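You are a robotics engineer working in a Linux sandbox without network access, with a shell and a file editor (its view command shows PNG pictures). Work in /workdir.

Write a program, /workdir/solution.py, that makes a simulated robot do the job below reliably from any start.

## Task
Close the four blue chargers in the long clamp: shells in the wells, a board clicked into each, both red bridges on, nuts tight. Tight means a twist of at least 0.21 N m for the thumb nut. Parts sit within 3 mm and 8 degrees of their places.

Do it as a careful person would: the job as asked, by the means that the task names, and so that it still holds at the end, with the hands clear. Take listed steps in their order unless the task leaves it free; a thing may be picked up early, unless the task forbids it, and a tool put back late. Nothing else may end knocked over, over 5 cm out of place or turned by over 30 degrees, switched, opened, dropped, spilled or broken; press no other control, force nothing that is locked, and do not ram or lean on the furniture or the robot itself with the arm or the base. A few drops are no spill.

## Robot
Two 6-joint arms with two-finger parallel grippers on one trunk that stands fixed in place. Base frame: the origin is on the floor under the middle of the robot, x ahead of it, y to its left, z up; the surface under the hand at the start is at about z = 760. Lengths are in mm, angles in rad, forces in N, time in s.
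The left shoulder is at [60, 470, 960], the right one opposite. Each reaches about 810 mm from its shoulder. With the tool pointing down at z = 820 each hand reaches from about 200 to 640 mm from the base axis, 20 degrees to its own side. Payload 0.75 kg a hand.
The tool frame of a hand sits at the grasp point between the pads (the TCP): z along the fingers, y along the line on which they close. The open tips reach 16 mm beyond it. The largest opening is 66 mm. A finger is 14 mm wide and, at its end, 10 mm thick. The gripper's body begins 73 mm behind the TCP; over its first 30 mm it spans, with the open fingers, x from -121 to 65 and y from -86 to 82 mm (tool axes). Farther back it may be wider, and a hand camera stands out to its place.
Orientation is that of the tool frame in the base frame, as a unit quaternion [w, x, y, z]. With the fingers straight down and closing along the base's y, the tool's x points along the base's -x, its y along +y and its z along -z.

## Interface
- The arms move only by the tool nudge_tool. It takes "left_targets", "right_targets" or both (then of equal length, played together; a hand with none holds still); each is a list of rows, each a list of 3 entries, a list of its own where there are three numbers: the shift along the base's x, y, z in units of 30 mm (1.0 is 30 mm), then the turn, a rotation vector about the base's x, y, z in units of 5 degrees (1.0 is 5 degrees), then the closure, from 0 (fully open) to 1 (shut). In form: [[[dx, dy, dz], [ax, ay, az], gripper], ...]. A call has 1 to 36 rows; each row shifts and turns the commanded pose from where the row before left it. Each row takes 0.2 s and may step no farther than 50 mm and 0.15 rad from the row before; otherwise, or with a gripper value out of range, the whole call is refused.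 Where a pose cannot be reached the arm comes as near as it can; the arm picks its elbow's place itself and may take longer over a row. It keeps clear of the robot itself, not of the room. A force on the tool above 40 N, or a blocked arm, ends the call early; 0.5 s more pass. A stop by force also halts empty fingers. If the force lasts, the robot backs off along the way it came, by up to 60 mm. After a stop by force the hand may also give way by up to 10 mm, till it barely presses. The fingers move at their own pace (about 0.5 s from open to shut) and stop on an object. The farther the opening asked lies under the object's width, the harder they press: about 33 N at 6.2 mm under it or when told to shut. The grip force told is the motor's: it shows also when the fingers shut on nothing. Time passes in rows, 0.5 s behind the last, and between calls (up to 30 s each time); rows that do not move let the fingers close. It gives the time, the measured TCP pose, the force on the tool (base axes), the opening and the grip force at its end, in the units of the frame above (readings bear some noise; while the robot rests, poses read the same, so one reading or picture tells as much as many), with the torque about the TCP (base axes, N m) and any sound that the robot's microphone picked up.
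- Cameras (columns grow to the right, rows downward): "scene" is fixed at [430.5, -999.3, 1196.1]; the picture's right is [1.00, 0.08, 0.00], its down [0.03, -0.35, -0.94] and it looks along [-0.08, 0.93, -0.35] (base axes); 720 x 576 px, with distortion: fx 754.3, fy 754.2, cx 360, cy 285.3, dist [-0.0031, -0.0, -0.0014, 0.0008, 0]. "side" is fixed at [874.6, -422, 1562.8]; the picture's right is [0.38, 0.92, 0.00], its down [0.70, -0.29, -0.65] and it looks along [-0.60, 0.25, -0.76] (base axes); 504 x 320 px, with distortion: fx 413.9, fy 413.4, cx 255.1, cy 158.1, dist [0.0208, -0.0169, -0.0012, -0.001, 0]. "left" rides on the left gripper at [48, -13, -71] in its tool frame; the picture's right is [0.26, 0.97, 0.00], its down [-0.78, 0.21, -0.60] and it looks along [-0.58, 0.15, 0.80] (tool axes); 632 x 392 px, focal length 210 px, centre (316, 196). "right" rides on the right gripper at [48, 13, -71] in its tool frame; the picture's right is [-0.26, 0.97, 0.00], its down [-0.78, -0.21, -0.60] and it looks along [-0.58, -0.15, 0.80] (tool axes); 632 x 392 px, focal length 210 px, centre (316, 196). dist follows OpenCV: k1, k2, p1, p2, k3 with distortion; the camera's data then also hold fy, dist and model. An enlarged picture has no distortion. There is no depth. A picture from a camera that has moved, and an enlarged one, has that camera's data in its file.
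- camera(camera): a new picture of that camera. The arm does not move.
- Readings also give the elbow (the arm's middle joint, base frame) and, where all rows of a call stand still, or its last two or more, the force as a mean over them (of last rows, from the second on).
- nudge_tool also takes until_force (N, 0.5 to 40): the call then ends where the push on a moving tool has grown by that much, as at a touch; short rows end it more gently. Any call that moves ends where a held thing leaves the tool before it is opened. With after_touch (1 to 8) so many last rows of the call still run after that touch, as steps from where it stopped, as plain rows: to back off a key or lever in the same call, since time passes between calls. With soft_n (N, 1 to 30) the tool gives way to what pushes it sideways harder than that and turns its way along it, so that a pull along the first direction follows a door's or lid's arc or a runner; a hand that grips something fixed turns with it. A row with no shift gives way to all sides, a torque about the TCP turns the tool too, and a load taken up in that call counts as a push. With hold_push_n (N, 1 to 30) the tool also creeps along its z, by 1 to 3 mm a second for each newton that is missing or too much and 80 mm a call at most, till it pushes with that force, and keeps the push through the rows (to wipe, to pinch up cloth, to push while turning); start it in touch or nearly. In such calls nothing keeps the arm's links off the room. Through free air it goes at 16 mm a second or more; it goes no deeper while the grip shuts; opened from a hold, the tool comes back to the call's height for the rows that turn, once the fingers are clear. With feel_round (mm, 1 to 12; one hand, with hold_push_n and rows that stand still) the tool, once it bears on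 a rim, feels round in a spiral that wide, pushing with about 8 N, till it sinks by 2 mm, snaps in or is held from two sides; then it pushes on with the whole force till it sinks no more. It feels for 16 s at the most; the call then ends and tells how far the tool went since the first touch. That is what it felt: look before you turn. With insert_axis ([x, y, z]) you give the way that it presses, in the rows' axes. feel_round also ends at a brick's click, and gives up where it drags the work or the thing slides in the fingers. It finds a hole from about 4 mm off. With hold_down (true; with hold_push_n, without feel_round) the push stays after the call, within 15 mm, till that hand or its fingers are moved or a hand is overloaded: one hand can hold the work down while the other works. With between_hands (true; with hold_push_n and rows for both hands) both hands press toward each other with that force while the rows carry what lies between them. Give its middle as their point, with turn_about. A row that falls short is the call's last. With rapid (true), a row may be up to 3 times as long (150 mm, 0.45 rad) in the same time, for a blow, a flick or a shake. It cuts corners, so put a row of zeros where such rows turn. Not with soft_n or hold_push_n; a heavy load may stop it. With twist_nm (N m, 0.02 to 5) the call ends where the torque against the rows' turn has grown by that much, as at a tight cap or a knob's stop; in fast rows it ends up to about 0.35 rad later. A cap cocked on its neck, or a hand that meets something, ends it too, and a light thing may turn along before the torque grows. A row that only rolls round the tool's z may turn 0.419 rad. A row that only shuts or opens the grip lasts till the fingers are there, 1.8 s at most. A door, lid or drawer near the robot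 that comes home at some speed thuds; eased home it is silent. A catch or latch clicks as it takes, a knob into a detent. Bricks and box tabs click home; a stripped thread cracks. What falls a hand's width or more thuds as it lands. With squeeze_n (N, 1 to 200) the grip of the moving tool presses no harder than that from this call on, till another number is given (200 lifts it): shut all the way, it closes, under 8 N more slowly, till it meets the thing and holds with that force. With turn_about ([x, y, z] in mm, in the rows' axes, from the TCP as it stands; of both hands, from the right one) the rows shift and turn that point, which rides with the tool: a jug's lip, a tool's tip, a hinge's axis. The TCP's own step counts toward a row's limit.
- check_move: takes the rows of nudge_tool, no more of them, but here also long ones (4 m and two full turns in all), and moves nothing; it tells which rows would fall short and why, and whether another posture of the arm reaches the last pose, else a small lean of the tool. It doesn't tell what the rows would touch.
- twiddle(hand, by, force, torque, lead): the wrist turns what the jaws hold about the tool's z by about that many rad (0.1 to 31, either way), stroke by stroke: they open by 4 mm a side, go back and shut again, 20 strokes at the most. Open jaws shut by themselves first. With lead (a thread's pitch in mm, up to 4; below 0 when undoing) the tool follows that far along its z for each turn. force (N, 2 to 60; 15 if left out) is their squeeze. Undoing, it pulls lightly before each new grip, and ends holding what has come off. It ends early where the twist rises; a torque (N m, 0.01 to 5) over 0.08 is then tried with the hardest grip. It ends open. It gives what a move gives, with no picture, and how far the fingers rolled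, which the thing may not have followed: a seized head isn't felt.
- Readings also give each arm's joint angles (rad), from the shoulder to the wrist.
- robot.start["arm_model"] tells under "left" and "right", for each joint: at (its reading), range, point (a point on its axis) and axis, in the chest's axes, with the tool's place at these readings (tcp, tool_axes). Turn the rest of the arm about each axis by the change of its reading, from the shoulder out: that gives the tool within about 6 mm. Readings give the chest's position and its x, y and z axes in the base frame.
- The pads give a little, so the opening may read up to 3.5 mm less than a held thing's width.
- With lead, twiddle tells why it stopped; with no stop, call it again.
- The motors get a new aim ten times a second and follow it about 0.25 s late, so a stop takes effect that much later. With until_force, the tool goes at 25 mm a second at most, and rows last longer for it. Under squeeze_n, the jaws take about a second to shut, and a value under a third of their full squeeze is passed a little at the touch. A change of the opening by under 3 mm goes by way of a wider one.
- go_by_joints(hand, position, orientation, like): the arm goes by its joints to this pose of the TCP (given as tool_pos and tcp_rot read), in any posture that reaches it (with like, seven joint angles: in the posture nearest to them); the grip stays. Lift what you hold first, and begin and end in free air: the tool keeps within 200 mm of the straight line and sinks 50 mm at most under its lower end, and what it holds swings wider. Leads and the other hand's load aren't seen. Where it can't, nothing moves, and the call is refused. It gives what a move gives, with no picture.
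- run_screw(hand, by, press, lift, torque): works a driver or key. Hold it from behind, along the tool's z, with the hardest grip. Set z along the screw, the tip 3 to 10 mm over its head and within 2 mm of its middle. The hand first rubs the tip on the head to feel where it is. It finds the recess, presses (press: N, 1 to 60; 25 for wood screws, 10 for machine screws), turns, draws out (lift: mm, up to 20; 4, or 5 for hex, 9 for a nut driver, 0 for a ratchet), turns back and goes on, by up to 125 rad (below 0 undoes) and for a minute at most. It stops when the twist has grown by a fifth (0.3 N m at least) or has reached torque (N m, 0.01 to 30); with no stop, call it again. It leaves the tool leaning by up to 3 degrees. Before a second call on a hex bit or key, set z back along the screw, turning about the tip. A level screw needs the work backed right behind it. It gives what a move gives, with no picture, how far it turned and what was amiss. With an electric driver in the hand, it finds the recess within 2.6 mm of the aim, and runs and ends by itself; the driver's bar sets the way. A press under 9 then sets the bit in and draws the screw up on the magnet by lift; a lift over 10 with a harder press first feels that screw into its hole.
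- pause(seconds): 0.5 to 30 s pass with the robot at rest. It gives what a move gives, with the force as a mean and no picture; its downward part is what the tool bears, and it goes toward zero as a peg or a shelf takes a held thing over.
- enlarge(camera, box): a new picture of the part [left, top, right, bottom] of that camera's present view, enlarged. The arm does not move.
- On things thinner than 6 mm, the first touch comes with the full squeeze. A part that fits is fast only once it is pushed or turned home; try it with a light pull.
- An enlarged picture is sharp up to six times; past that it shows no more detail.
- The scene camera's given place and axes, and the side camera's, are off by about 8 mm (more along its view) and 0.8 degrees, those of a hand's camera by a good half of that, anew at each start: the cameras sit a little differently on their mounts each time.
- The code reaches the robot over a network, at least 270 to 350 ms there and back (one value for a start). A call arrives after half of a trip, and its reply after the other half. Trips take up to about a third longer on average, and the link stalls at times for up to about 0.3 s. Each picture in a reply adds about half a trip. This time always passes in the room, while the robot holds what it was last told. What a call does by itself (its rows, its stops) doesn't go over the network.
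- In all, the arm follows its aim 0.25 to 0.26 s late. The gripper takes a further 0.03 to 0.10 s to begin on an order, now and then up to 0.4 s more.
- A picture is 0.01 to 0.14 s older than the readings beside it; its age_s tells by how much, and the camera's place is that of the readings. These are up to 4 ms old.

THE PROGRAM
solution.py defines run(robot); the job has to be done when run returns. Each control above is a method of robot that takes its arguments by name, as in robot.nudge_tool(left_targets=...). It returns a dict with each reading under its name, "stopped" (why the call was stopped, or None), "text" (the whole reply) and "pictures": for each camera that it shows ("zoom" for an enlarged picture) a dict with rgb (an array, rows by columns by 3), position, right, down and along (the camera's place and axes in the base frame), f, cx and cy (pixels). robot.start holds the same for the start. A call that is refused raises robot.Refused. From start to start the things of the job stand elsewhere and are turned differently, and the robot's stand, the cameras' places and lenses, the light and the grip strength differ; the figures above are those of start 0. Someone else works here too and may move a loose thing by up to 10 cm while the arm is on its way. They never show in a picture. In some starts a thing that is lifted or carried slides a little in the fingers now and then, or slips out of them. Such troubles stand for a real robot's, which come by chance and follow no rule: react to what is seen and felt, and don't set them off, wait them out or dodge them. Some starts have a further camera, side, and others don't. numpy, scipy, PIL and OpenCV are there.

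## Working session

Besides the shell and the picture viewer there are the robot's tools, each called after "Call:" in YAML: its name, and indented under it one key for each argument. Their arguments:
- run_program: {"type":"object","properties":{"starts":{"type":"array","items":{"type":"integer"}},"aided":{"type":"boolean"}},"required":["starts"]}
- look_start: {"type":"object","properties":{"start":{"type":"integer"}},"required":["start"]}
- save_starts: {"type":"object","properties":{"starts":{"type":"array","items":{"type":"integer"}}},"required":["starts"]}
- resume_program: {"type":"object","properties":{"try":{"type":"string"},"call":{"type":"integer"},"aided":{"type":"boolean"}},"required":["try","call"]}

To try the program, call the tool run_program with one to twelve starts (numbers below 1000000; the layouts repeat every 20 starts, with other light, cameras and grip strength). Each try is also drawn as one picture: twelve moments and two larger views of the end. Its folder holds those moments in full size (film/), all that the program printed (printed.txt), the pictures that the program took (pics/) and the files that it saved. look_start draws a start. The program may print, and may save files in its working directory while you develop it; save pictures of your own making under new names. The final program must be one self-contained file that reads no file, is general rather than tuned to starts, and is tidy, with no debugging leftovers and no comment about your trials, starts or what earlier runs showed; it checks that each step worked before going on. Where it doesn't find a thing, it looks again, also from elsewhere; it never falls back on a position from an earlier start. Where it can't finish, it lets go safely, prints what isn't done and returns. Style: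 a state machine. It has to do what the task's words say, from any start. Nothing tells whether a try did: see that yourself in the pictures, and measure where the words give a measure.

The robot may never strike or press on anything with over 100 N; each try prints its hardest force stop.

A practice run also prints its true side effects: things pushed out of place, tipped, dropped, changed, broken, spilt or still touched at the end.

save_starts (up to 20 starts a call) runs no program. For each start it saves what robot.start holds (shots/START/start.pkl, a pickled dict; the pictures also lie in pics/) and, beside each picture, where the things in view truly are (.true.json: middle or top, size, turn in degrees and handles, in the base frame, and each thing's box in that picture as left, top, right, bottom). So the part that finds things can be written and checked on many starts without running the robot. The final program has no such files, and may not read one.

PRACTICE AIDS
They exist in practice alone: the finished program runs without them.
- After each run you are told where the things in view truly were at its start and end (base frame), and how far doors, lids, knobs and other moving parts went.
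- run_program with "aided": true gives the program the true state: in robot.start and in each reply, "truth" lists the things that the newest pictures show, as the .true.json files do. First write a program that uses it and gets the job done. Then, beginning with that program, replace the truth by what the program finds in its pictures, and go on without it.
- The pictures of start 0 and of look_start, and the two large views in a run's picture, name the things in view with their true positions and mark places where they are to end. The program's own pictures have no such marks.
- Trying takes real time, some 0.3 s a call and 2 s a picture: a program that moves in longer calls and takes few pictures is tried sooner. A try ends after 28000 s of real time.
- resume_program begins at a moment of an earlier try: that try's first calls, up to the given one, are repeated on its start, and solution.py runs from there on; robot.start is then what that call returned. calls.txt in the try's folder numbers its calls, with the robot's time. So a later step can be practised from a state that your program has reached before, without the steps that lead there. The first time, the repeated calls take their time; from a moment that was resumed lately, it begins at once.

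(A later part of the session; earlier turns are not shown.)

```bash
cd /workdir; cat src/90_job.py
```

```text
# ------------------------------------------------------------------ the job

CLEAR_HEIGHT = 875.0        # on the way, nothing hangs lower than this
MOST_TROUBLES = 12          # for one seat
PITCH, TWIST = 1.25, 0.3
STROKE = 2.6                # rad that the last joint turns to either side
PROBES = [(0, 0), (0, 0), (0.9, 0), (-0.9, 0), (0, 2), (0, -2), (1.8, 0), (-1.8, 0)]    # aims at a seat, try by try


def vantage(x, y, z, pitch, yaw):
    return shift(x, y, z) @ turn(y=pitch) @ turn(z=yaw) @ DOWN


PARKS = {"right": vantage(300, -400, 1080, 0, -60), "left": vantage(300, 300, 1080, 0, -15)}
VANTAGES = {"right": [vantage(380, -260, 1100, 8, 15), vantage(490, -260, 1060, 8, 15), vantage(450, -200, 1000, 0, -60),
                      vantage(450, -500, 1020, 0, -90), vantage(330, -130, 1020, 0, -90)],
            "left": [PARKS["left"], vantage(480, 280, 1060, 8, -15), vantage(420, 260, 1020, 0, 60),
                     vantage(330, 130, 1020, 0, 90)]}


class Job:
    """The state machine: each state is a method that gives the next one."""

    def __init__(self, robot):
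        self.link = Link(robot)
        self.right, self.left = Hand(self.link, "right"), Hand(self.link, "left")
        self.bench = Bench([self.right, self.left])
        self.planner = Planner(self.bench, self.right, self.left)
        self.open_seats = list(JOB)
        self.busy = None            # the hand that is out of its parking place
        self.plan, self.spots = None, []
        self.troubles = self.probes = 0

    def run(self):
        state = self.survey
        while state:
            try:
                state = state()
            except Trouble as trouble:
                state = self.recover(trouble)

    # ---- moving and looking

    def employ(self, hand):
        if self.busy not in (None, hand):
            self.travel(self.busy, PARKS[self.busy.name])
        self.busy = hand

    def travel(self, hand, goal):
        """Moves up, across and down, unless the goal is close by."""
        hang = TIP_Z + (hand.load.kind.height if hand.load else 0)
        vias = [hand.drawn_in(shift(z=CLEAR_HEIGHT + hang - pose[2, 3]) @ pose)
                for pose in (hand.pose, goal) if pose[2, 3] - hang < CLEAR_HEIGHT]
        step = gap(hand.pose, goal)
        hand.sweep(*(vias if norm(step[:2]) > 30 or norm(step[3:]) > 40 else []), goal, pace=20 if hand.load else 35)

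    def look(self, hand):
        shot = hand.develop(hand.picture())
        shot.missed = self.bench.observe(shot)
        return shot

    def take_stock(self, shot):
        for kind in (BRIDGE, NUT):
            self.bench.spot(shot, kind)
        self.spots += self.bench.free_spots(shot)

    def step_for(self, hand, part_pose):
        """The tool's pose that puts the load at this pose."""
        return part_pose @ invert(hand.load.local)

    # ---- states

    def survey(self):
        """Both cameras learn how they sit on their hands, and find the fixtures and the parts."""
        for hand, count in ((self.left, 1), (self.right, 3)):
            pictures = [self.link.robot.start["pictures"][hand.name]]
            hand.take_command()
            for pose in VANTAGES[hand.name][:count]:
                hand.sweep(pose)
                pictures.append(hand.picture())
            self.bench.atlas.set_mount(hand, hand.find_mount(pictures))
            shots = [hand.develop(picture) for picture in pictures]
            for step in (self.bench.observe, self.take_stock):
                for shot in shots:
                    hand.situate(shot)
                    step(shot)
        self.busy = self.right
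        return self.choose

    def choose(self):
        if not self.open_seats:
            return self.finish
        self.plan = CLAMP in self.bench.atlas.known and self.planner.route(self.open_seats[0], self.spots)
        return self.approach if self.plan else self.search

    def search(self):
        """Looks from one place after another until there is a way to go on."""
        seat, self.spots = self.open_seats[0], []
        for hand in (self.busy, self.left if self.busy is self.right else self.right):
            for pose in sorted(VANTAGES[hand.name], key=lambda pose: norm(gap(hand.pose, pose)[:2])):
                self.employ(hand)
                self.travel(hand, pose)
                shot = self.look(hand)
                if TRAY in shot.missed:
                    self.bench.atlas.known.discard(TRAY)
                    self.bench.discover(shot, TRAY)
                self.take_stock(shot)
                self.bench.recount(shot, seat.kind)
                if CLAMP in self.bench.atlas.known and self.planner.route(seat, self.spots):
                    return self.choose
        raise Trouble(f"no {seat.kind.name} was found within reach")

    def approach(self):
        """Hovers over the part and makes sure of its place."""
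        _, hand, part, spin, grip, _ = self.plan
        self.employ(hand)
        hand.closure = 1 - opening_for(part.kind) / FULL_OPENING
        hover = shift(z=part.kind.bite + 26) @ self.bench.pose(part) @ spin @ grip
        self.travel(hand, hand.drawn_in(hover))
        self.bench.atlas.loosen(TRAY)
        shot = self.look(hand)
        if self.bench.confirm(shot, part, 10, (6, 6, 1, 8, 8, 0.1) if part.kind is NUT else (6, 6, 0.7, 0.7, 0.7, 5)):
            return self.grasp
        if part.carrier is TRAY and TRAY in shot.missed:
            self.bench.atlas.known.discard(TRAY)
            self.bench.discover(shot, TRAY)
        else:
            self.bench.parts.remove(part)
            self.take_stock(shot)
        raise Trouble(f"the {part.kind.name} is not where it was")

    def grasp(self):
        _, hand, part, spin, grip, _ = self.plan
        pose = self.bench.pose(part)
        pose = shift(*pose[:3, 3]) @ turn(z=heading(pose)) @ spin
        goal, tips = pose @ grip, shift(z=TIP_Z)
        if norm(gap(hand.pose, goal)[:2]) > 5:
            hand.sweep(shift(z=part.kind.bite + 15) @ goal)
        if hand.lower(goal @ tips, tips, 3, aim=1.2) and gap(hand.pose, goal)[2] < -part.kind.bite / 2:
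            raise Trouble(f"the fingers met something over the {part.kind.name}")
        hand.set_opening(0)
        if abs(hand.opening - 2 * part.kind.half[0] + 1) > 3:
            raise Trouble(f"the fingers closed to {hand.opening:.0f} mm on the {part.kind.name}")
        depth = next((rest.depth + 8 for rest in RESTS if self.bench.occupant(rest) is part), 8)
        self.bench.place(part, hand, self.bench.pose(part) @ spin)
        part.local[1, 3] = 0
        hand.load, self.probes = part, 0
        hand.rise(depth)
        return self.bring

    def seat_pose(self):
        hand, seat = self.plan.hand, self.plan.seat
        pose = self.bench.pose(seat)
        if seat.kind is BOARD and seat.carrier is CLAMP:
            shell = self.bench.occupant(Part(SHELL, CLAMP, seat.local))
            pose = shift(*self.bench.pose(shell)[:2, 3], pose[2, 3]) @ turn(z=heading(self.bench.pose(shell)))
        if seat.kind is NUT and seat.carrier is CLAMP:
            return pose @ turn(z=np.degrees(hand.joints_at(pose @ self.plan.grip)[5] + STROKE))
        return pose @ facing(hand)

    def bring(self):
        """Holds the part over its seat and looks at both."""
        hand, seat = self.plan.hand, self.plan.seat
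        self.travel(hand, hand.drawn_in(self.step_for(hand, self.seat_pose() @ shift(z=seat.depth + HOVER))))
        self.check_hold()
        shot = self.look(hand)
        if not self.bench.confirm_load(shot):
            raise Trouble(f"the {seat.kind.name} is not seen in the fingers")
        return self.insert

    def check_hold(self):
        hand = self.plan.hand
        if hand.opening < hand.load.kind.half[0]:
            part, hand.load = hand.load, None
            self.bench.parts.remove(part)
            raise Trouble(f"the {part.kind.name} has slipped out of the fingers")

    def insert(self):
        hand, seat = self.plan.hand, self.plan.seat
        pose = self.seat_pose() @ shift(*PROBES[self.probes % len(PROBES)])
        foot = shift(z=-min(seat.kind.height, 45))
        goal, point = pose @ foot, hand.load.local @ foot
        step = gap(hand.pose @ point, goal)
        if norm(step[:2]) > 5 or norm(step[3:]) > 4:
            hand.sweep(self.step_for(hand, pose @ shift(z=seat.depth + HOVER - 8)))
        met = hand.lower(goal @ shift(z=-5), point, seat.depth + 5, push=5)
        self.check_hold()
        short = -gap(hand.pose @ point, goal)[2]
        if met and short < seat.leeway:
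            if seat.kind is NUT and seat.carrier is CLAMP:
                part, hand.load = hand.load, None
                self.bench.place(part, CLAMP, self.seat_pose() @ shift(z=short))
                return self.screw
            return self.release
        self.probes += 1
        hand.rise(seat.depth - short + 8)
        raise Trouble(f"the {seat.kind.name} stopped {short:.0f} mm over its seat")

    def release(self):
        hand, seat = self.plan.hand, self.plan.seat
        part, hand.load = hand.load, None
        self.bench.place(part, seat.carrier, self.bench.pose(part) @ facing(hand))
        part.local[2, 3] = seat.local[2, 3]
        hand.set_opening(opening_for(part.kind))
        hand.rise(part.kind.bite + 20, step=12)
        return self.click if part.kind is BOARD and seat.carrier is CLAMP else self.verify

    def click(self):
        """Presses the board home with the shut fingertips, beside its socket."""
        hand, tips = self.plan.hand, shift(TIP_X, 0, TIP_Z)
        for along in (8, -8):
            goal = self.seat_pose() @ shift(y=along) @ turn(z=-90) @ DOWN
            hand.closure, self.link.heard = 1.0, ""
            hand.sweep(shift(z=18) @ goal @ invert(tips))
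            hand.lower(shift(z=-6) @ goal, tips, 12, aim=1.5, push=16, until=lambda: "snap" in self.link.heard)
            hand.rise(20, step=12)
            if "snap" in self.link.heard:
                break
        hand.set_opening(opening_for(BOARD))
        return self.verify

    def screw(self):
        """Spins the nut down its stud, some turns at a time, until the twist rises."""
        hand = self.plan.hand
        reply = self.link.call("twiddle", hand=hand.name, by=10, force=15, torque=TWIST, lead=PITCH)
        hand.lead = np.zeros(6)
        hand.set_opening(opening_for(NUT) + 3)
        nut = self.plan.part
        if not self.bench.confirm(self.look(hand), nut, 3, (1, 1, 3, 1, 1, 0.1)):
            raise Trouble("the nut is not seen on its stud")
        self.straddle_nut(-70 if not reply["stopped"] else 0)
        return self.tighten if reply["stopped"] else self.screw

    def straddle_nut(self, spin):
        hand, tips = self.plan.hand, shift(z=TIP_Z)
        over = self.plan.part.local[2, 3] - self.plan.seat.local[2, 3]
        goal = self.seat_pose() @ shift(z=over - 11) @ turn(z=spin - 90) @ DOWN
        hand.sweep(shift(z=6) @ goal @ invert(tips))
        hand.lower(goal, tips, 3)

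    def tighten(self):
        """Turns the nut on in small steps, reading the twist."""
        hand = self.plan.hand

        def roll(angle):
            hand.play([hand.joints + [0, 0, 0, 0, 0, angle]], rest=2)
            return round(-hand.told[:3, 2] @ hand.read("ft_torque"), 2)

        friction = [roll(0.012) for _ in range(4)]
        hand.set_opening(0, squeeze_n=200)
        twists, start = [], hand.joints[5]
        for _ in range(30):
            twists.append((roll(0.01), round(hand.joints[5] - start, 3)))
            if twists[-1][0] > 0.36:
                break
        print("twists", np.round(friction, 2), *[tuple(map(float, t)) for t in twists])
        hand.set_opening(opening_for(NUT) + 3)
        hand.rise(30, step=12)
        return self.verify

    def verify(self):
        """Looks whether the part sits where it was put."""
        _, hand, part, _, _, seat = self.plan
        shot = self.look(hand)
        if not self.bench.confirm(shot, part, 4, (2, 2, 2, 2, 2, 0.1 if part.kind is NUT else 3)):
            self.bench.parts.remove(part)
            raise Trouble(f"the {part.kind.name} is not seen in its seat")
        if seat is self.open_seats[0]:
            self.open_seats.remove(seat)
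            self.bench.fitted.append(part)
            self.troubles = 0
        return self.choose

    def recover(self, trouble):
        print(f"Trouble: {trouble}")
        self.troubles += 1
        if self.troubles > MOST_TROUBLES:
            return None
        if self.busy.load:
            return self.bring
        return self.choose

    def finish(self):
        self.travel(self.busy, PARKS[self.busy.name])


def run(robot):
    Job(robot).run()
```

```bash
cd /workdir; cat src/30_pictures.py src/40_shapes.py
```

```text
# ------------------------------------------------------------------ pictures and outlines
# An outline is an array with one row for each sample of an edge: its point, its tangent, and
# the mix of colours that rises toward the inside (on the tangent's left, seen from the camera).

RED, GREEN, BLUE = np.eye(3)
ANY_CHANGE = np.zeros(3)


def outline(points, tangents, colour):
    return np.c_[points, tangents, np.tile(colour, (len(points), 1))]


def line(start, end, count, colour):
    start, way = np.array(start, float), np.subtract(end, start)
    along = (np.arange(count)[:, None] + 1.0) / (count + 1)
    return outline(start + way * along, np.tile(way / norm(way), (count, 1)), colour)


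def rectangle(half, z, spacing, colour):
    corners = [np.array([sx * half[0], sy * half[1], z]) for sx, sy in ((-1, -1), (1, -1), (1, 1), (-1, 1))]
    return np.vstack([line(a, b, max(int(norm(b - a) / spacing), 2), colour)
                      for a, b in zip(corners, corners[1:] + corners[:1])])


def stadium(half, z, spacing, colour):
    """An oblong along y with round ends; with equal halves, a circle."""
    radius, straight = half[0], half[1] - half[0]
    count = int(np.pi * radius / spacing) + 1
    angle = (np.arange(count) + 0.5) / count * np.pi
    cos, sin = np.cos(angle), np.sin(angle)
    end = outline(np.c_[radius * cos, straight + radius * sin, z + 0 * cos], np.c_[-sin, cos, 0 * cos], colour)
    if straight > 0:
        side = line((radius, -straight, z), (radius, straight, z), int(2 * straight / spacing), colour)
        end = np.vstack([side, end])
    return np.vstack([end, placed(turn(z=180), end)])


def placed(pose, edges):
    return np.c_[carry(pose, edges[:, :3]), edges[:, 3:6] @ pose[:3, :3].T, edges[:, 6:]]


Block = namedtuple("Block", "pose half")


def block(pose, half, low, high):
    return Block(pose @ shift(z=(low + high) / 2), np.array([*half, (high - low) / 2]))


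def corners(body):
    return carry(body.pose, lattice(*[(-half, half) for half in body.half]))


def clearance(points, blocks):
    """The least distance from the points to the blocks; negative inside one."""
    least = np.inf
    for pose, half in blocks:
        beyond = abs(carry(invert(pose), points)) - half
        least = min(least, (norm(np.maximum(beyond, 0), axis=1) + np.minimum(beyond.max(1), 0)).min())
    return least


def in_sight(points, eye, blocks):
    """Which points no block hides from the eye."""
    clear = np.ones(len(points), bool)
    for pose, half in blocks:
        back = invert(pose)
        start, way = carry(back, points), carry(back, eye) - carry(back, points) + 1e-9
        crossings = np.stack([(-half - start) / way, (half - start) / way])
        enter, leave = crossings.min(0).max(1), crossings.max(0).min(1)
        clear &= (enter > leave) | (leave < 0) | (enter > 1)
    return clear


def sample(image, pixels):
    pixels = np.asarray(pixels, np.float32)
    flat = pixels.reshape(len(pixels), -1, 2)
    values = cv2.remap(image, flat, None, cv2.INTER_LINEAR, borderMode=cv2.BORDER_REPLICATE)
    return values.reshape(pixels.shape[:-1] + image.shape[2:])


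Fit = namedtuple("Fit", "pose support count information")


class Shot:
    """One picture, with the pose of its camera and the part of it that the fingers leave free."""

    def __init__(self, picture):
        axes = np.transpose([picture["right"], picture["down"], picture["along"]])
        self.pose = frame(picture["position"], axes)
        self.focal, self.centre = picture["f"], np.array([picture["cx"], picture["cy"]]) - 0.5
        self.rgb = picture["rgb"].astype(np.float32)
        self.free = np.zeros(self.rgb.shape[:2], np.float32)
        self.uncover()

    @property
    def eye(self):
        return self.pose[:3, 3]

    def project(self, points):
        ahead = carry(invert(self.pose), points)
        depth = ahead[..., 2:]
        return np.where(depth > 5, ahead[..., :2] / np.maximum(depth, 5) * self.focal + self.centre, -1e4)

    def sees(self, points):
        return sample(self.free, self.project(points)) > 0.9

    def uncover(self):
        self.free[3:-3, 3:-3] = 1

    def cover(self, points, margin=3):
        """Marks the convex body with these corner points as hiding what lies behind it."""
        hull = cv2.convexHull(self.project(points).round().astype(np.int32))
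        cv2.fillConvexPoly(self.free, hull, 0)
        cv2.polylines(self.free, [hull], True, 0, int(2 * margin * self.focal / 210) + 1)

    def traces(self, edges):
        """Pixels of the samples, and the unit steps across them toward the inside."""
        pixels = self.project(edges[:, :3])
        along = self.project(edges[:, :3] + 0.05 * edges[:, 3:6]) - pixels
        along /= norm(along, axis=1, keepdims=True) + 1e-12
        return pixels, along @ [[0, -1], [1, 0]]

    def rise(self, edges, pixels, across, width):
        """How steeply each edge's colour rises at these pixels, given as (edge, candidate, 2)."""
        step = across[:, None] * width
        change = sample(self.rgb, pixels + step) - sample(self.rgb, pixels - step)
        colours = edges[:, None, 6:]
        return np.where(colours.any(2), (change * colours).sum(2), norm(change, axis=2) / 2)

    def measure(self, edges, reach):
        """Where the picture's edges lie within reach of the samples, and how far each is trusted."""
        pixels, across = self.traces(edges)
        offsets = span(reach + 1, 0.5)
        probes = pixels[:, None] + offsets[:, None] * across[:, None]
        sideways = (across @ [[0, 1], [-1, 0]])[:, None]
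        rise = sum(self.rise(edges, probes + k * sideways, across, 0.75) for k in (-1, 0, 1)) / 3
        before, here, after = rise[:, :-2], rise[:, 1:-1], rise[:, 2:]
        merit = np.where((here >= before) & (here > after), here * np.exp(-0.5 * (offsets[1:-1] / reach) ** 2), -1)
        best = np.arange(len(edges)), merit.argmax(1)
        bend = np.minimum(before[best] - 2 * here[best] + after[best], -1e-6)
        offset = offsets[1:-1][best[1]] + 0.25 * np.clip((before[best] - after[best]) / bend, -1, 1)
        trust = np.where(merit[best] > 3, np.minimum(here[best] / 15, 1), 0)
        return pixels + offset[:, None] * across, across, trust

    def visible(self, model, pose, blocks):
        edges = placed(pose, model)
        return edges[self.sees(edges[:, :3]) & in_sight(edges[:, :3], self.eye, blocks)]

    def lengths(self, edges):
        """How much edge in the picture each sample stands for."""
        return np.minimum(norm(np.gradient(self.project(edges[:, :3]), axis=0), axis=1), 8)

    def search(self, model, pose, moves, blocks=(), width=1.5):
        """Of the poses move @ pose, the one whose outline lies best on the picture's edges."""
        edges = self.visible(model, pose, blocks)
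        if len(edges) < 8:
            return pose
        along = np.cumsum(self.lengths(edges))
        edges = edges[np.unique(np.searchsorted(along, np.linspace(0, along[-1], 100)))]
        pixels = self.project((edges[:, :3] @ moves[:, :3, :3].reshape(-1, 3).T).reshape(len(edges), -1, 3)
                              + moves[:, :3, 3])
        rise = self.rise(edges, pixels, self.traces(edges)[1], width) * sample(self.free, pixels)
        return moves[np.clip(rise, -10, 30).sum(0).argmax()] @ pose

    def fit(self, model, pose, pivot, spread, blocks=(), reaches=(4, 3, 2), expected=None):
        """Fits a pose to the edges, as a shift and turn of the expected one in the pivot's frame."""
        expected = pose if expected is None else expected
        prior = np.linalg.inv(spread if np.ndim(spread) == 2 else np.diag(np.square(spread, dtype=float)))
        support, edges, information = 0.0, [], np.zeros((6, 6))
        for reach in reaches:
            edges = self.visible(model, pose, blocks)
            if len(edges) < 6:
                return Fit(pose, 0.0, 0, prior)
            found, across, trust = self.measure(edges, reach)
            points = carry(invert(pose), edges[:, :3])
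            for _ in range(4):
                ahead = carry(invert(self.pose) @ pose, points)
                miss = ((self.project(carry(pose, points)) - found) * across).sum(1)
                slope = np.c_[across, -(across * ahead[:, :2]).sum(1) / ahead[:, 2]] * self.focal / ahead[:, 2:]
                slope = slope @ (invert(self.pose) @ pivot)[:3, :3]
                slope = np.c_[slope, np.radians(np.cross(carry(invert(pivot) @ pose, points), slope))]
                weight = trust / (1 + (miss / (0.25 * reach)) ** 2)
                information = slope.T @ (slope * weight[:, None])
                strayed = as_vector(invert(pivot) @ pose @ invert(expected) @ pivot)
                step = np.linalg.solve(information + prior, slope.T @ (weight * miss) + prior @ strayed)
                pose = pivot @ as_pose(-step) @ invert(pivot) @ pose
            support = float(np.average(trust * (abs(miss) < 1.0), weights=self.lengths(edges)))
        return Fit(pose, support, len(edges), information + prior)


def moves_about(pivot, *axes):
    """All combinations of these shifts along x, y, z and turns about them, in the pivot's frame."""
    steps = lattice(*axes)
    moves = np.tile(np.eye(4), (len(steps), 1, 1))
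    moves[:, :3, 3] = steps[:, :3]
    moves[:, :3, :3] = Rotation.from_rotvec(steps[:, 3:], degrees=True).as_matrix()
    return pivot @ moves @ invert(pivot)


# ------------------------------------------------------------------ shapes
# Each thing has its origin in the middle of its top face and its length along y.

TABLE = 760.0


def finger_outline(opening):
    """The fingers' edges as a hand's own camera sees them, in the tool frame."""
    tip, heel, front = np.array([4.9, 0.08, 14.79]), np.array([-1.36, 0.08, 14.79]), np.array([8.0, 2.19, 15.76])
    edges = np.vstack([line(front, front + [6.18, 12.99, -30], 20, GREEN), line(heel, tip, 4, GREEN),
                       line(heel + [-16.38, 4.59, -45], heel, 20, GREEN)])
    edges[:, 1] += opening / 2
    return np.vstack([edges, edges * [1, -1, 1, -1, 1, -1, 1, 1, 1]])


def finger_corners(opening):
    finger = np.array([[8, 0, 16], [8, 2.2, 16], [-1.4, 0, 15], [-1.4, 2.2, 15], [14, 15, -14], [24, 5, -42],
                       [24, 36, -42], [-34, 7, -75], [-34, 45, -75]]) + [0, opening / 2, 0]
    return finger, finger * [1, -1, 1]


def hand_surface(opening):
    """Points on the fingers and on the undersides of their rail, the camera and the motor."""
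    fingers = [np.linspace(a, b, 8) for finger in finger_corners(opening) for a, b in combinations(finger, 2)]
    return np.vstack([*fingers, lattice(span(32, 8), span(88, 8), [-73]), lattice(span(16, 8) + 50, span(32, 8), [-68]),
                      lattice(span(36, 9) - 86, span(45, 9), [-92])])


def paleness(rgb):
    red, green, _ = np.moveaxis(rgb, -1, 0)
    return np.clip(np.minimum((red / green - 0.78) / 0.1, (1.6 - red / green) / 0.1), -1, 1)


def blueness(rgb):
    _, green, blue = np.moveaxis(rgb, -1, 0)
    return np.clip((blue / green - 1.25) / 0.15, -1, 1)


def redness(rgb):
    red, green, blue = np.moveaxis(rgb, -1, 0)
    return np.clip((red / np.maximum(green, blue) - 1.35) / 0.25, -1, 1)


def brassiness(rgb):
    red, _, blue = np.moveaxis(rgb, -1, 0)
    return np.minimum(paleness(rgb), np.maximum((red / blue - 1.05) / 0.1, (blue > 215) - 1))


def tray_colours(rgb):
    return np.maximum(paleness(rgb), blueness(rgb))


@dataclass(eq=False)
class Kind:
    name: str
    half: tuple             # half its width and length
    height: float
    outline: np.ndarray     # the edges of its top face
    colour: object          # gives 1 for its colour and -1 for others
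    patch: float = 0.0      # how far along y from the middle that colour shows
    bite: float = 0.0       # how far the fingertips go under its top
    spins: tuple = (0,)     # turns about z that leave it the same
    hole: np.ndarray = None
    foot: tuple = ()        # lower edges that the camera of the holding hand sees
    skirt: float = 0.0      # how far down the sides look like the top face

    def edges(self, eye):
        """The outline as seen from a place in the thing's frame: a skirt in view shows by its lower edge."""
        edges = self.outline.copy()
        near = np.cross(eye - edges[:, :3], edges[:, 3:6])[:, 2] > 0
        edges[near & ~edges[:, 6:].any(1), 2] -= self.skirt
        return edges

    def body(self, pose):
        return block(pose, self.half, -self.height, -0.5)


WELLS, POSTS, POCKETS = (29.0, -29.0, -101.0, 101.0), (65.0, -65.0), (-90.0, -30.0, 30.0, 90.0)
POST_HALF, STUD_TOP, TAB_HALF, TAB_HEIGHT = (4.5, 4.5), 50.5, (13.0, 160.0), 7.0

CLAMP = Kind("clamp", (30.1, 135.0), 35.5, np.vstack(
    [rectangle((30.1, 135.0), 0, 5, RED)] + [placed(shift(y=y), stadium((12.45, 21.05), 0, 3.5, -RED)) for y in WELLS]),
    paleness)
TRAY = Kind("tray", (52.7, 125.2), 29.0, rectangle((52.7, 125.2), 0, 5, RED), tray_colours)
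SHELL = Kind("shell", (10.0, 19.0), 57.0, stadium((8.55, 17.95), 0, 2, -BLUE), blueness, patch=15, bite=22,
             foot=stadium((9.8, 19.2), -39.5, 1.5, (BLUE - RED) / 2)[18:27])
SOCKET = rectangle((2.55, 6.2), 0, 1.2, -GREEN)
BASE_PLATE = rectangle((7.05, 15.3), -39, 1.5, 2 * GREEN - RED - BLUE)
BOARD = Kind("board", (7.95, 18.2), 40.0, np.vstack([stadium((7.9, 18.1), 0, 2.5, ANY_CHANGE), SOCKET]), paleness,
             patch=12, bite=16, hole=SOCKET, foot=BASE_PLATE[BASE_PLATE[:, 1] > 10], skirt=3.4)
SQUARE_HOLE, ROUND_HOLE = rectangle((5.55, 5.55), 0, 2.5, -RED), stadium((4.05, 4.05), 0, 1.5, -RED)
BRIDGE = Kind("bridge", (11.0, 53.9), 14.0, np.vstack([rectangle((11.0, 53.9), 0, 3, (RED - GREEN) / 2), SQUARE_HOLE]),
              redness, patch=45, bite=12, spins=(0, 180))
NUT = Kind("nut", (14.0, 14.0), 16.0, np.vstack([stadium((13.4, 13.4), 0, 2.5, ANY_CHANGE), ROUND_HOLE]),
           brassiness, patch=9, bite=13, spins=tuple(range(0, 360, 15)), hole=ROUND_HOLE)
EMPTY_POCKETS = {SHELL: stadium((11.15, 20.5), 0, 4, -RED), BOARD: rectangle((7.2, 17.8), 0, 4, -RED)}


@dataclass(eq=False)
class Part:
    """A part, at a pose in the frame of what carries it: a fixture, a hand or (None) the table."""
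    kind: Kind
    carrier: object
    local: np.ndarray


@dataclass(eq=False)
class Seat(Part):
    """A place for a part, which it enters at a depth above its end; it may stop short by the leeway."""
    depth: float
    leeway: float = 3.5


RIM, CAP_TOP = 26.0, 29.0     # heights of a seated shell and of its clicked board over the clamp
JOB = ([Seat(SHELL, CLAMP, shift(0, y, RIM), 17) for y in WELLS]
       + [Seat(BOARD, CLAMP, shift(0, y, CAP_TOP), 38, leeway=19) for y in WELLS]
       + [Seat(BRIDGE, CLAMP, shift(0, y, CAP_TOP + BRIDGE.height), 22) for y in POSTS]
       + [Seat(NUT, CLAMP, shift(0, y, CAP_TOP + BRIDGE.height + NUT.height), 7, leeway=9.5) for y in POSTS])
TRAY_POCKETS = ([Seat(SHELL, TRAY, shift(27, y, 33), 15) for y in POCKETS]
                + [Seat(BOARD, TRAY, shift(-27, y, 21.8), 18) for y in POCKETS])
RESTS = TRAY_POCKETS + [JOB[3]] + [Seat(BRIDGE, TRAY, shift(0, y, BRIDGE.height), 0) for y in (-95, -60, 0, 60, 95)]
```

```bash
cd /workdir; cat src/50_hand.py src/60_survey.py src/70_bench.py
```

```text
# ------------------------------------------------------------------ a hand and its camera


class Hand(Arm):
    """An arm with the camera that rides on it."""

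    def __init__(self, link, name):
        super().__init__(link, name)
        self.told_mount = invert(self.told) @ Shot(link.robot.start["pictures"][name]).pose
        self.mount = self.told_mount
        self.load = None

    def picture(self):
        return self.link.call("camera", camera=self.name)["pictures"][self.name]

    def develop(self, picture):
        shot = Shot(picture)
        shot.hand, shot.joints = self, self.joints_at(shot.pose @ invert(self.told_mount))
        self.situate(shot)
        for body in finger_corners(self.opening):
            shot.cover(carry(shot.tool, body))
        return shot

    def situate(self, shot):
        shot.tool = self.pose_at(shot.joints + self.offsets)
        shot.pose = shot.tool @ self.mount

    def find_mount(self, pictures):
        """How the camera truly sits on the hand, from the fingers in these pictures."""
        shot = Shot(pictures[0])
        shot.rgb = np.mean([60 * np.log(p["rgb"] + np.float32(10)) for p in pictures], axis=0)
        shot.pose = self.told_mount
        model = finger_outline(self.opening)
        moves = moves_about(shot.pose, span(10, 1), span(10, 1), span(20, 2), [0], [0], [0])
        tool = shot.search(model, np.eye(4), moves)
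        fit = shot.fit(model, tool, shot.pose, [3, 3, 6, 0.25, 0.25, 0.25], expected=np.eye(4))
        return fit._replace(pose=invert(fit.pose) @ self.told_mount)


class Atlas:
    """A Kalman filter over both arms' joint offsets, their cameras' mounts and the two fixtures' places."""

    SLOTS = {"right": np.arange(12), "left": np.arange(12, 24), "clamp": np.arange(24, 27), "tray": np.arange(27, 30)}
    OFFSET_SPREAD = [1.0, 1.0, 1.0, 2.5, 2.5, 2.5]
    FIT_SPREAD = [0.3, 0.3, 0.4, 0.1, 0.15, 0.05]
    DRIFT = 0.1     # degrees of offset that a radian of joint travel may bring

    def __init__(self, hands):
        self.hands, self.known, self.seen_at = hands, set(), {}
        self.state = np.zeros(30)
        self.spread = np.diag(np.square((self.OFFSET_SPREAD + [3, 3, 6, 0.25, 0.25, 0.25]) * 2 + [100, 100, 30] * 2))

    def pose(self, fixture, state=None):
        x, y, yaw = (self.state if state is None else state)[self.SLOTS[fixture.name]]
        return shift(x, y, TABLE + fixture.height) @ turn(z=yaw)

    def reset(self, slots, values, covariance):
        self.state[slots] = values
        self.spread[slots], self.spread[:, slots] = 0, 0
        self.spread[np.ix_(slots, slots)] = covariance
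        self.publish()

    def set_mount(self, hand, fit):
        self.reset(self.SLOTS[hand.name][6:], as_vector(invert(hand.told_mount) @ fit.pose), invert(fit.information))

    def set_place(self, fixture, pose):
        self.reset(self.SLOTS[fixture.name], [*pose[:2, 3], heading(pose)], np.diag(np.square([60, 60, 20])))
        self.known.add(fixture)

    def loosen(self, fixture):
        """Allows for a loose fixture's having been nudged."""
        slots = self.SLOTS[fixture.name]
        self.spread[slots, slots] += np.square([3, 3, 1.5])

    def publish(self):
        for hand in self.hands:
            own = self.state[self.SLOTS[hand.name]]
            hand.offsets, hand.mount = np.radians(own[:6]), hand.told_mount @ as_pose(own[6:])

    def linearise(self, shot, fixture, pose, state):
        """How far from the given pose the fixture should appear in the shot, and the slopes of that."""
        hand, slots = shot.hand, self.SLOTS[shot.hand.name]

        def apparent(values):
            camera = hand.pose_at(shot.joints + np.radians(values[slots[:6]])) @ hand.told_mount
            camera = camera @ as_pose(values[slots[6:]])
            return as_vector(invert(pose) @ shot.pose @ invert(camera) @ self.pose(fixture, values))

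        here, slopes = apparent(state), np.zeros((6, 30))
        for slot in (*slots, *self.SLOTS[fixture.name]):
            slopes[:, slot] = (apparent(state + 0.01 * np.eye(30)[slot]) - here) / 0.01
        return here, slopes

    def doubt(self, shot, fixture):
        """The covariance of where the fixture will appear in the shot."""
        slots = self.SLOTS[shot.hand.name][:6]
        travel = abs(shot.joints - self.seen_at.get(shot.hand.name, shot.joints)).sum()
        self.spread[slots, slots] += self.DRIFT ** 2 * travel
        self.seen_at[shot.hand.name] = shot.joints
        slopes = self.linearise(shot, fixture, self.pose(fixture), self.state)[1]
        return slopes @ self.spread @ slopes.T + np.diag(np.square(self.FIT_SPREAD))

    def learn(self, shot, fixture, fit):
        """Takes in a fit of the fixture, unless it is too far from what was expected."""
        noise = 4 * invert(fit.information) + np.diag(np.square(self.FIT_SPREAD))
        state = self.state
        for _ in range(3):
            here, slopes = self.linearise(shot, fixture, fit.pose, state)
            surprise = slopes @ (state - self.state) - here
            weights = invert(slopes @ self.spread @ slopes.T + noise)
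            gain = self.spread @ slopes.T @ weights
            state = self.state + gain @ surprise
        if surprise @ weights @ surprise > 60:
            return False
        self.state, self.spread = state, self.spread - gain @ slopes @ self.spread
        self.publish()
        shot.hand.situate(shot)
        return True


# ------------------------------------------------------------------ finding things from afar

CELL = 2.0
PLAN_X, PLAN_Y = np.arange(170, 660, CELL), np.arange(-640, 480, CELL)


def plan_view(shot, height):
    """The picture laid on a level plane, and where that plane is seen steeply enough."""
    points = lattice(PLAN_X, PLAN_Y, [TABLE + height]).reshape(len(PLAN_X), len(PLAN_Y), 3)
    pixels = shot.project(points)
    steep = norm(points[..., :2] - shot.eye[:2], axis=2) < 1.5 * (shot.eye[2] - TABLE - height)
    return sample(shot.rgb, pixels) + 1, (sample(shot.free, pixels) > 0.9) & steep


def stencil(half, margin, yaw):
    """Masks of a turned rectangle and of the margin round it."""
    steps = span(norm(half) + margin, CELL)
    local = carry(turn(z=-yaw), lattice(steps, steps, [0]))[:, :2].reshape(len(steps), len(steps), 2)
    beyond = (abs(local) - half).max(2)
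    inside, around = beyond < 0, (beyond > 2) & (beyond < margin)
    return (inside / inside.sum()).astype(np.float32), (around / around.sum()).astype(np.float32)


def matches(shot, kind, yaws, count):
    """The poses on the table at which the shot best shows a patch of the kind's size and colour."""
    rgb, seen = plan_view(shot, kind.height)
    evidence = (np.clip(kind.colour(rgb), -1, 1) * seen).astype(np.float32)
    scores = []
    for yaw in yaws:
        inside, around = stencil(kind.half, 14, yaw)
        scores.append(cv2.filter2D(evidence, -1, inside - around, borderType=cv2.BORDER_CONSTANT) / 2)
    best, poses = np.max(scores, axis=0), []
    while len(poses) < count and best.max() > 0.35:
        i, j = np.unravel_index(best.argmax(), best.shape)
        yaw = yaws[np.argmax([score[i, j] for score in scores])]
        poses.append(shift(PLAN_X[i], PLAN_Y[j], TABLE + kind.height) @ turn(z=yaw))
        cv2.circle(best, (int(j), int(i)), int(max(kind.half[0], 25) / CELL), -1, -1)
    return poses


# ------------------------------------------------------------------ what lies where


def shows(shot, kind, fit, least_support):
    """Whether a fitted outline has the edges, the hole and the colour of its kind."""
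    if fit.support < least_support or fit.count < 0.3 * len(kind.outline):
        return False
    if kind.hole is not None and shot.fit(kind.hole, fit.pose, fit.pose, [0.1] * 6, reaches=(2,)).support < 0.5:
        return False
    patches = carry(fit.pose, [[0, kind.patch, 0], [0, -kind.patch, 0]])
    return bool(np.all(kind.colour(sample(shot.rgb, shot.project(patches)) + 1)[shot.sees(patches)] > -0.5))


class Bench:
    """What is known of the fixtures and the parts, kept up from the hands' pictures."""

    def __init__(self, hands):
        self.atlas = Atlas(hands)
        self.parts = [Part(pocket.kind, TRAY, pocket.local) for pocket in TRAY_POCKETS]
        self.fitted = []        # the parts that are in their final places

    def frame_of(self, carrier):
        if isinstance(carrier, Hand):
            return carrier.pose
        return self.atlas.pose(carrier) if carrier else np.eye(4)

    def pose(self, part):
        return self.frame_of(part.carrier) @ part.local

    def place(self, part, carrier, pose):
        part.carrier, part.local = carrier, invert(self.frame_of(carrier)) @ pose

    def located(self, part):
        return part.carrier not in (CLAMP, TRAY) or part.carrier in self.atlas.known

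    def occupant(self, seat):
        return next((part for part in self.parts if part.kind is seat.kind and part.carrier is seat.carrier
                     and norm(part.local[:2, 3] - seat.local[:2, 3]) < 20), None)

    def spares(self, kind):
        """The parts of a kind that are still to be used, wherever their place is known."""
        return [part for part in self.parts if part.kind is kind and part not in self.fitted and self.located(part)]

    def blocks(self, *left_out):
        blocks = [fixture.body(self.atlas.pose(fixture)) for fixture in self.atlas.known]
        if CLAMP in self.atlas.known:
            clamp = self.atlas.pose(CLAMP)
            blocks += [block(clamp @ shift(y=y), POST_HALF, 0, STUD_TOP) for y in POSTS]
            blocks.append(block(clamp, TAB_HALF, -CLAMP.height, TAB_HEIGHT - CLAMP.height))
        return blocks + [part.kind.body(self.pose(part)) for part in self.parts
                         if part not in left_out and self.located(part)]

    def outline(self, fixture):
        if fixture is CLAMP:
            return CLAMP.outline
        return np.vstack([TRAY.outline] + [
            placed(pocket.local, pocket.kind.outline[::2]) if self.occupant(pocket)
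            else placed(shift(*pocket.local[:2, 3]), EMPTY_POCKETS[pocket.kind]) for pocket in TRAY_POCKETS])

    def observe(self, shot):
        """Learns from the fixtures in a shot; gives those that should have been seen and were not."""
        missed = []
        for fixture in (CLAMP, TRAY):
            if fixture not in self.atlas.known:
                self.discover(shot, fixture)
            elif len(shot.visible(self.outline(fixture), self.atlas.pose(fixture), self.blocks())) >= 50:
                if not (self.follow(shot, fixture) or self.discover(shot, fixture)):
                    missed.append(fixture)
        return missed

    def follow(self, shot, fixture):
        outline, expected, blocks = self.outline(fixture), self.atlas.pose(fixture), self.blocks()
        doubt = self.atlas.doubt(shot, fixture)
        x, y, z, _, _, yaw = np.clip(2.5 * np.sqrt(np.diag(doubt)), [6, 6, 0, 0, 0, 0], [28, 28, 8, 0, 0, 3])
        step = max(x, y, 12) / 12
        moves = moves_about(expected, span(x, step), span(y, step), span(z, 4), [0], [0], span(yaw, 1.5))
        pose = shot.search(outline, expected, moves, blocks, width=1.5 * step ** 0.5)
        fit = shot.fit(outline, pose, expected, 4 * doubt, blocks, reaches=(7, 5, 3, 2), expected=expected)
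        return fit.support > 0.6 and self.atlas.learn(shot, fixture, fit)

    def discover(self, shot, fixture):
        outline, fits = self.outline(fixture), []
        for pose in matches(shot, fixture, np.arange(-42, 43, 6), 2):
            moves = moves_about(pose, span(8, 2.6), span(24, 3), span(20, 10), [0], [0], span(3, 3))
            pose = shot.search(outline, pose, moves, width=2.5)
            fits.append(shot.fit(outline, pose, pose, [20, 20, 15, 3, 3, 5], reaches=(10, 7, 5, 3, 2)))
        fits = [fit for fit in fits if fit.support > 0.8 and fit.count > 0.6 * len(fixture.outline)]
        if not fits:
            return False
        fit = max(fits, key=lambda fit: fit.support * fit.count)
        if fixture not in self.atlas.known:
            self.atlas.set_place(fixture, fit.pose)
        return self.atlas.learn(shot, fixture, fit)

    def measure(self, shot, kind, expected, reach, spread, part=None, least_support=0.6):
        """The pose of a part that is within reach of where it is expected, or None."""
        blocks, edges = self.blocks(part), kind.edges(carry(invert(expected), shot.eye))
        moves = moves_about(expected, span(reach, 1), span(reach, 1), [0], [0], [0], span(min(reach, 6), 3))
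        pose = shot.search(edges, expected, moves, blocks)
        fit = shot.fit(edges, pose, expected, spread, blocks, expected=expected)
        return fit.pose if shows(shot, kind, fit, least_support) else None

    def confirm(self, shot, part, reach=8, spread=(5, 5, 0.7, 0.7, 0.7, 5)):
        """Corrects a resting part's pose from the shot; tells whether it is there."""
        pose = self.measure(shot, part.kind, self.pose(part), reach, spread, part)
        if pose is not None:
            self.place(part, part.carrier, pose)
        return pose is not None

    def confirm_load(self, shot):
        """Corrects how the load lies between the pads, where it can slide and swivel; tells whether it is seen."""
        hand, kind, expected = shot.hand, shot.hand.load.kind, self.pose(shot.hand.load)
        shot.uncover()
        shot.cover(carry(shot.tool, finger_corners(hand.opening)[hand.side < 0]), margin=0.5)
        edges, pivot, spread = kind.edges(carry(invert(expected), shot.eye)), expected @ shift(z=-6), [0.4, 5, 5, 8, 0.4, 0.6]
        pose = shot.search(edges, expected, moves_about(pivot, [0], span(8, 1), span(16, 1), span(20, 4), [0], [0]))
        fit = shot.fit(edges, pose, pivot, spread, expected=expected)
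        if len(kind.foot) and carry(invert(fit.pose), shot.eye)[1] > 28:
            fit = shot.fit(np.vstack([edges, kind.foot]), fit.pose, pivot, spread, reaches=(7, 4, 3, 2), expected=expected)
        seen = shows(shot, kind, fit, 0.6)
        if seen:
            self.place(hand.load, hand, fit.pose)
        return seen

    def recount(self, shot, kind):
        """Adds the parts of a kind that the shot shows in pockets that were thought empty."""
        for pocket in TRAY_POCKETS:
            if pocket.kind is kind and TRAY in self.atlas.known and not self.occupant(pocket):
                if self.measure(shot, kind, self.pose(pocket), 2, [1, 1, 0.5, 0.5, 0.5, 2], None, 0.7) is not None:
                    self.parts.append(Part(kind, TRAY, pocket.local))

    def spot(self, shot, kind):
        """Adds the bridges or nuts that the shot shows on the table."""
        yaws, spread = (np.arange(-90, 90, 7.5), [8, 8, 1, 1, 1, 6]) if kind is BRIDGE else ([0], [6, 6, 1, 6, 6, 0.1])
        for pose in matches(shot, kind, yaws, 4):
            if clearance([pose[:3, 3]], self.blocks()) > 8.5:
                pose = self.measure(shot, kind, pose, 8, spread, None, 0.75)
                if pose is not None and clearance([pose[:3, 3]], self.blocks()) > 8.5:
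                    self.parts.append(Part(kind, None, pose))

    def free_spots(self, shot):
        """Places on the mat, each with how far round it the shot shows the mat to be bare."""
        rgb, seen = plan_view(shot, 0)
        bare = seen & (rgb[..., 1] > 1.2 * rgb[..., 0]) & (rgb[..., 1] > rgb[..., 2]) & (PLAN_X > 190)[:, None]
        room = cv2.distanceTransform(bare.astype(np.uint8), cv2.DIST_L2, 5) * CELL
        return [(PLAN_X[i], PLAN_Y[j], room[i, j]) for i, j in np.argwhere(room > 40) if i % 10 == j % 10 == 0]
```

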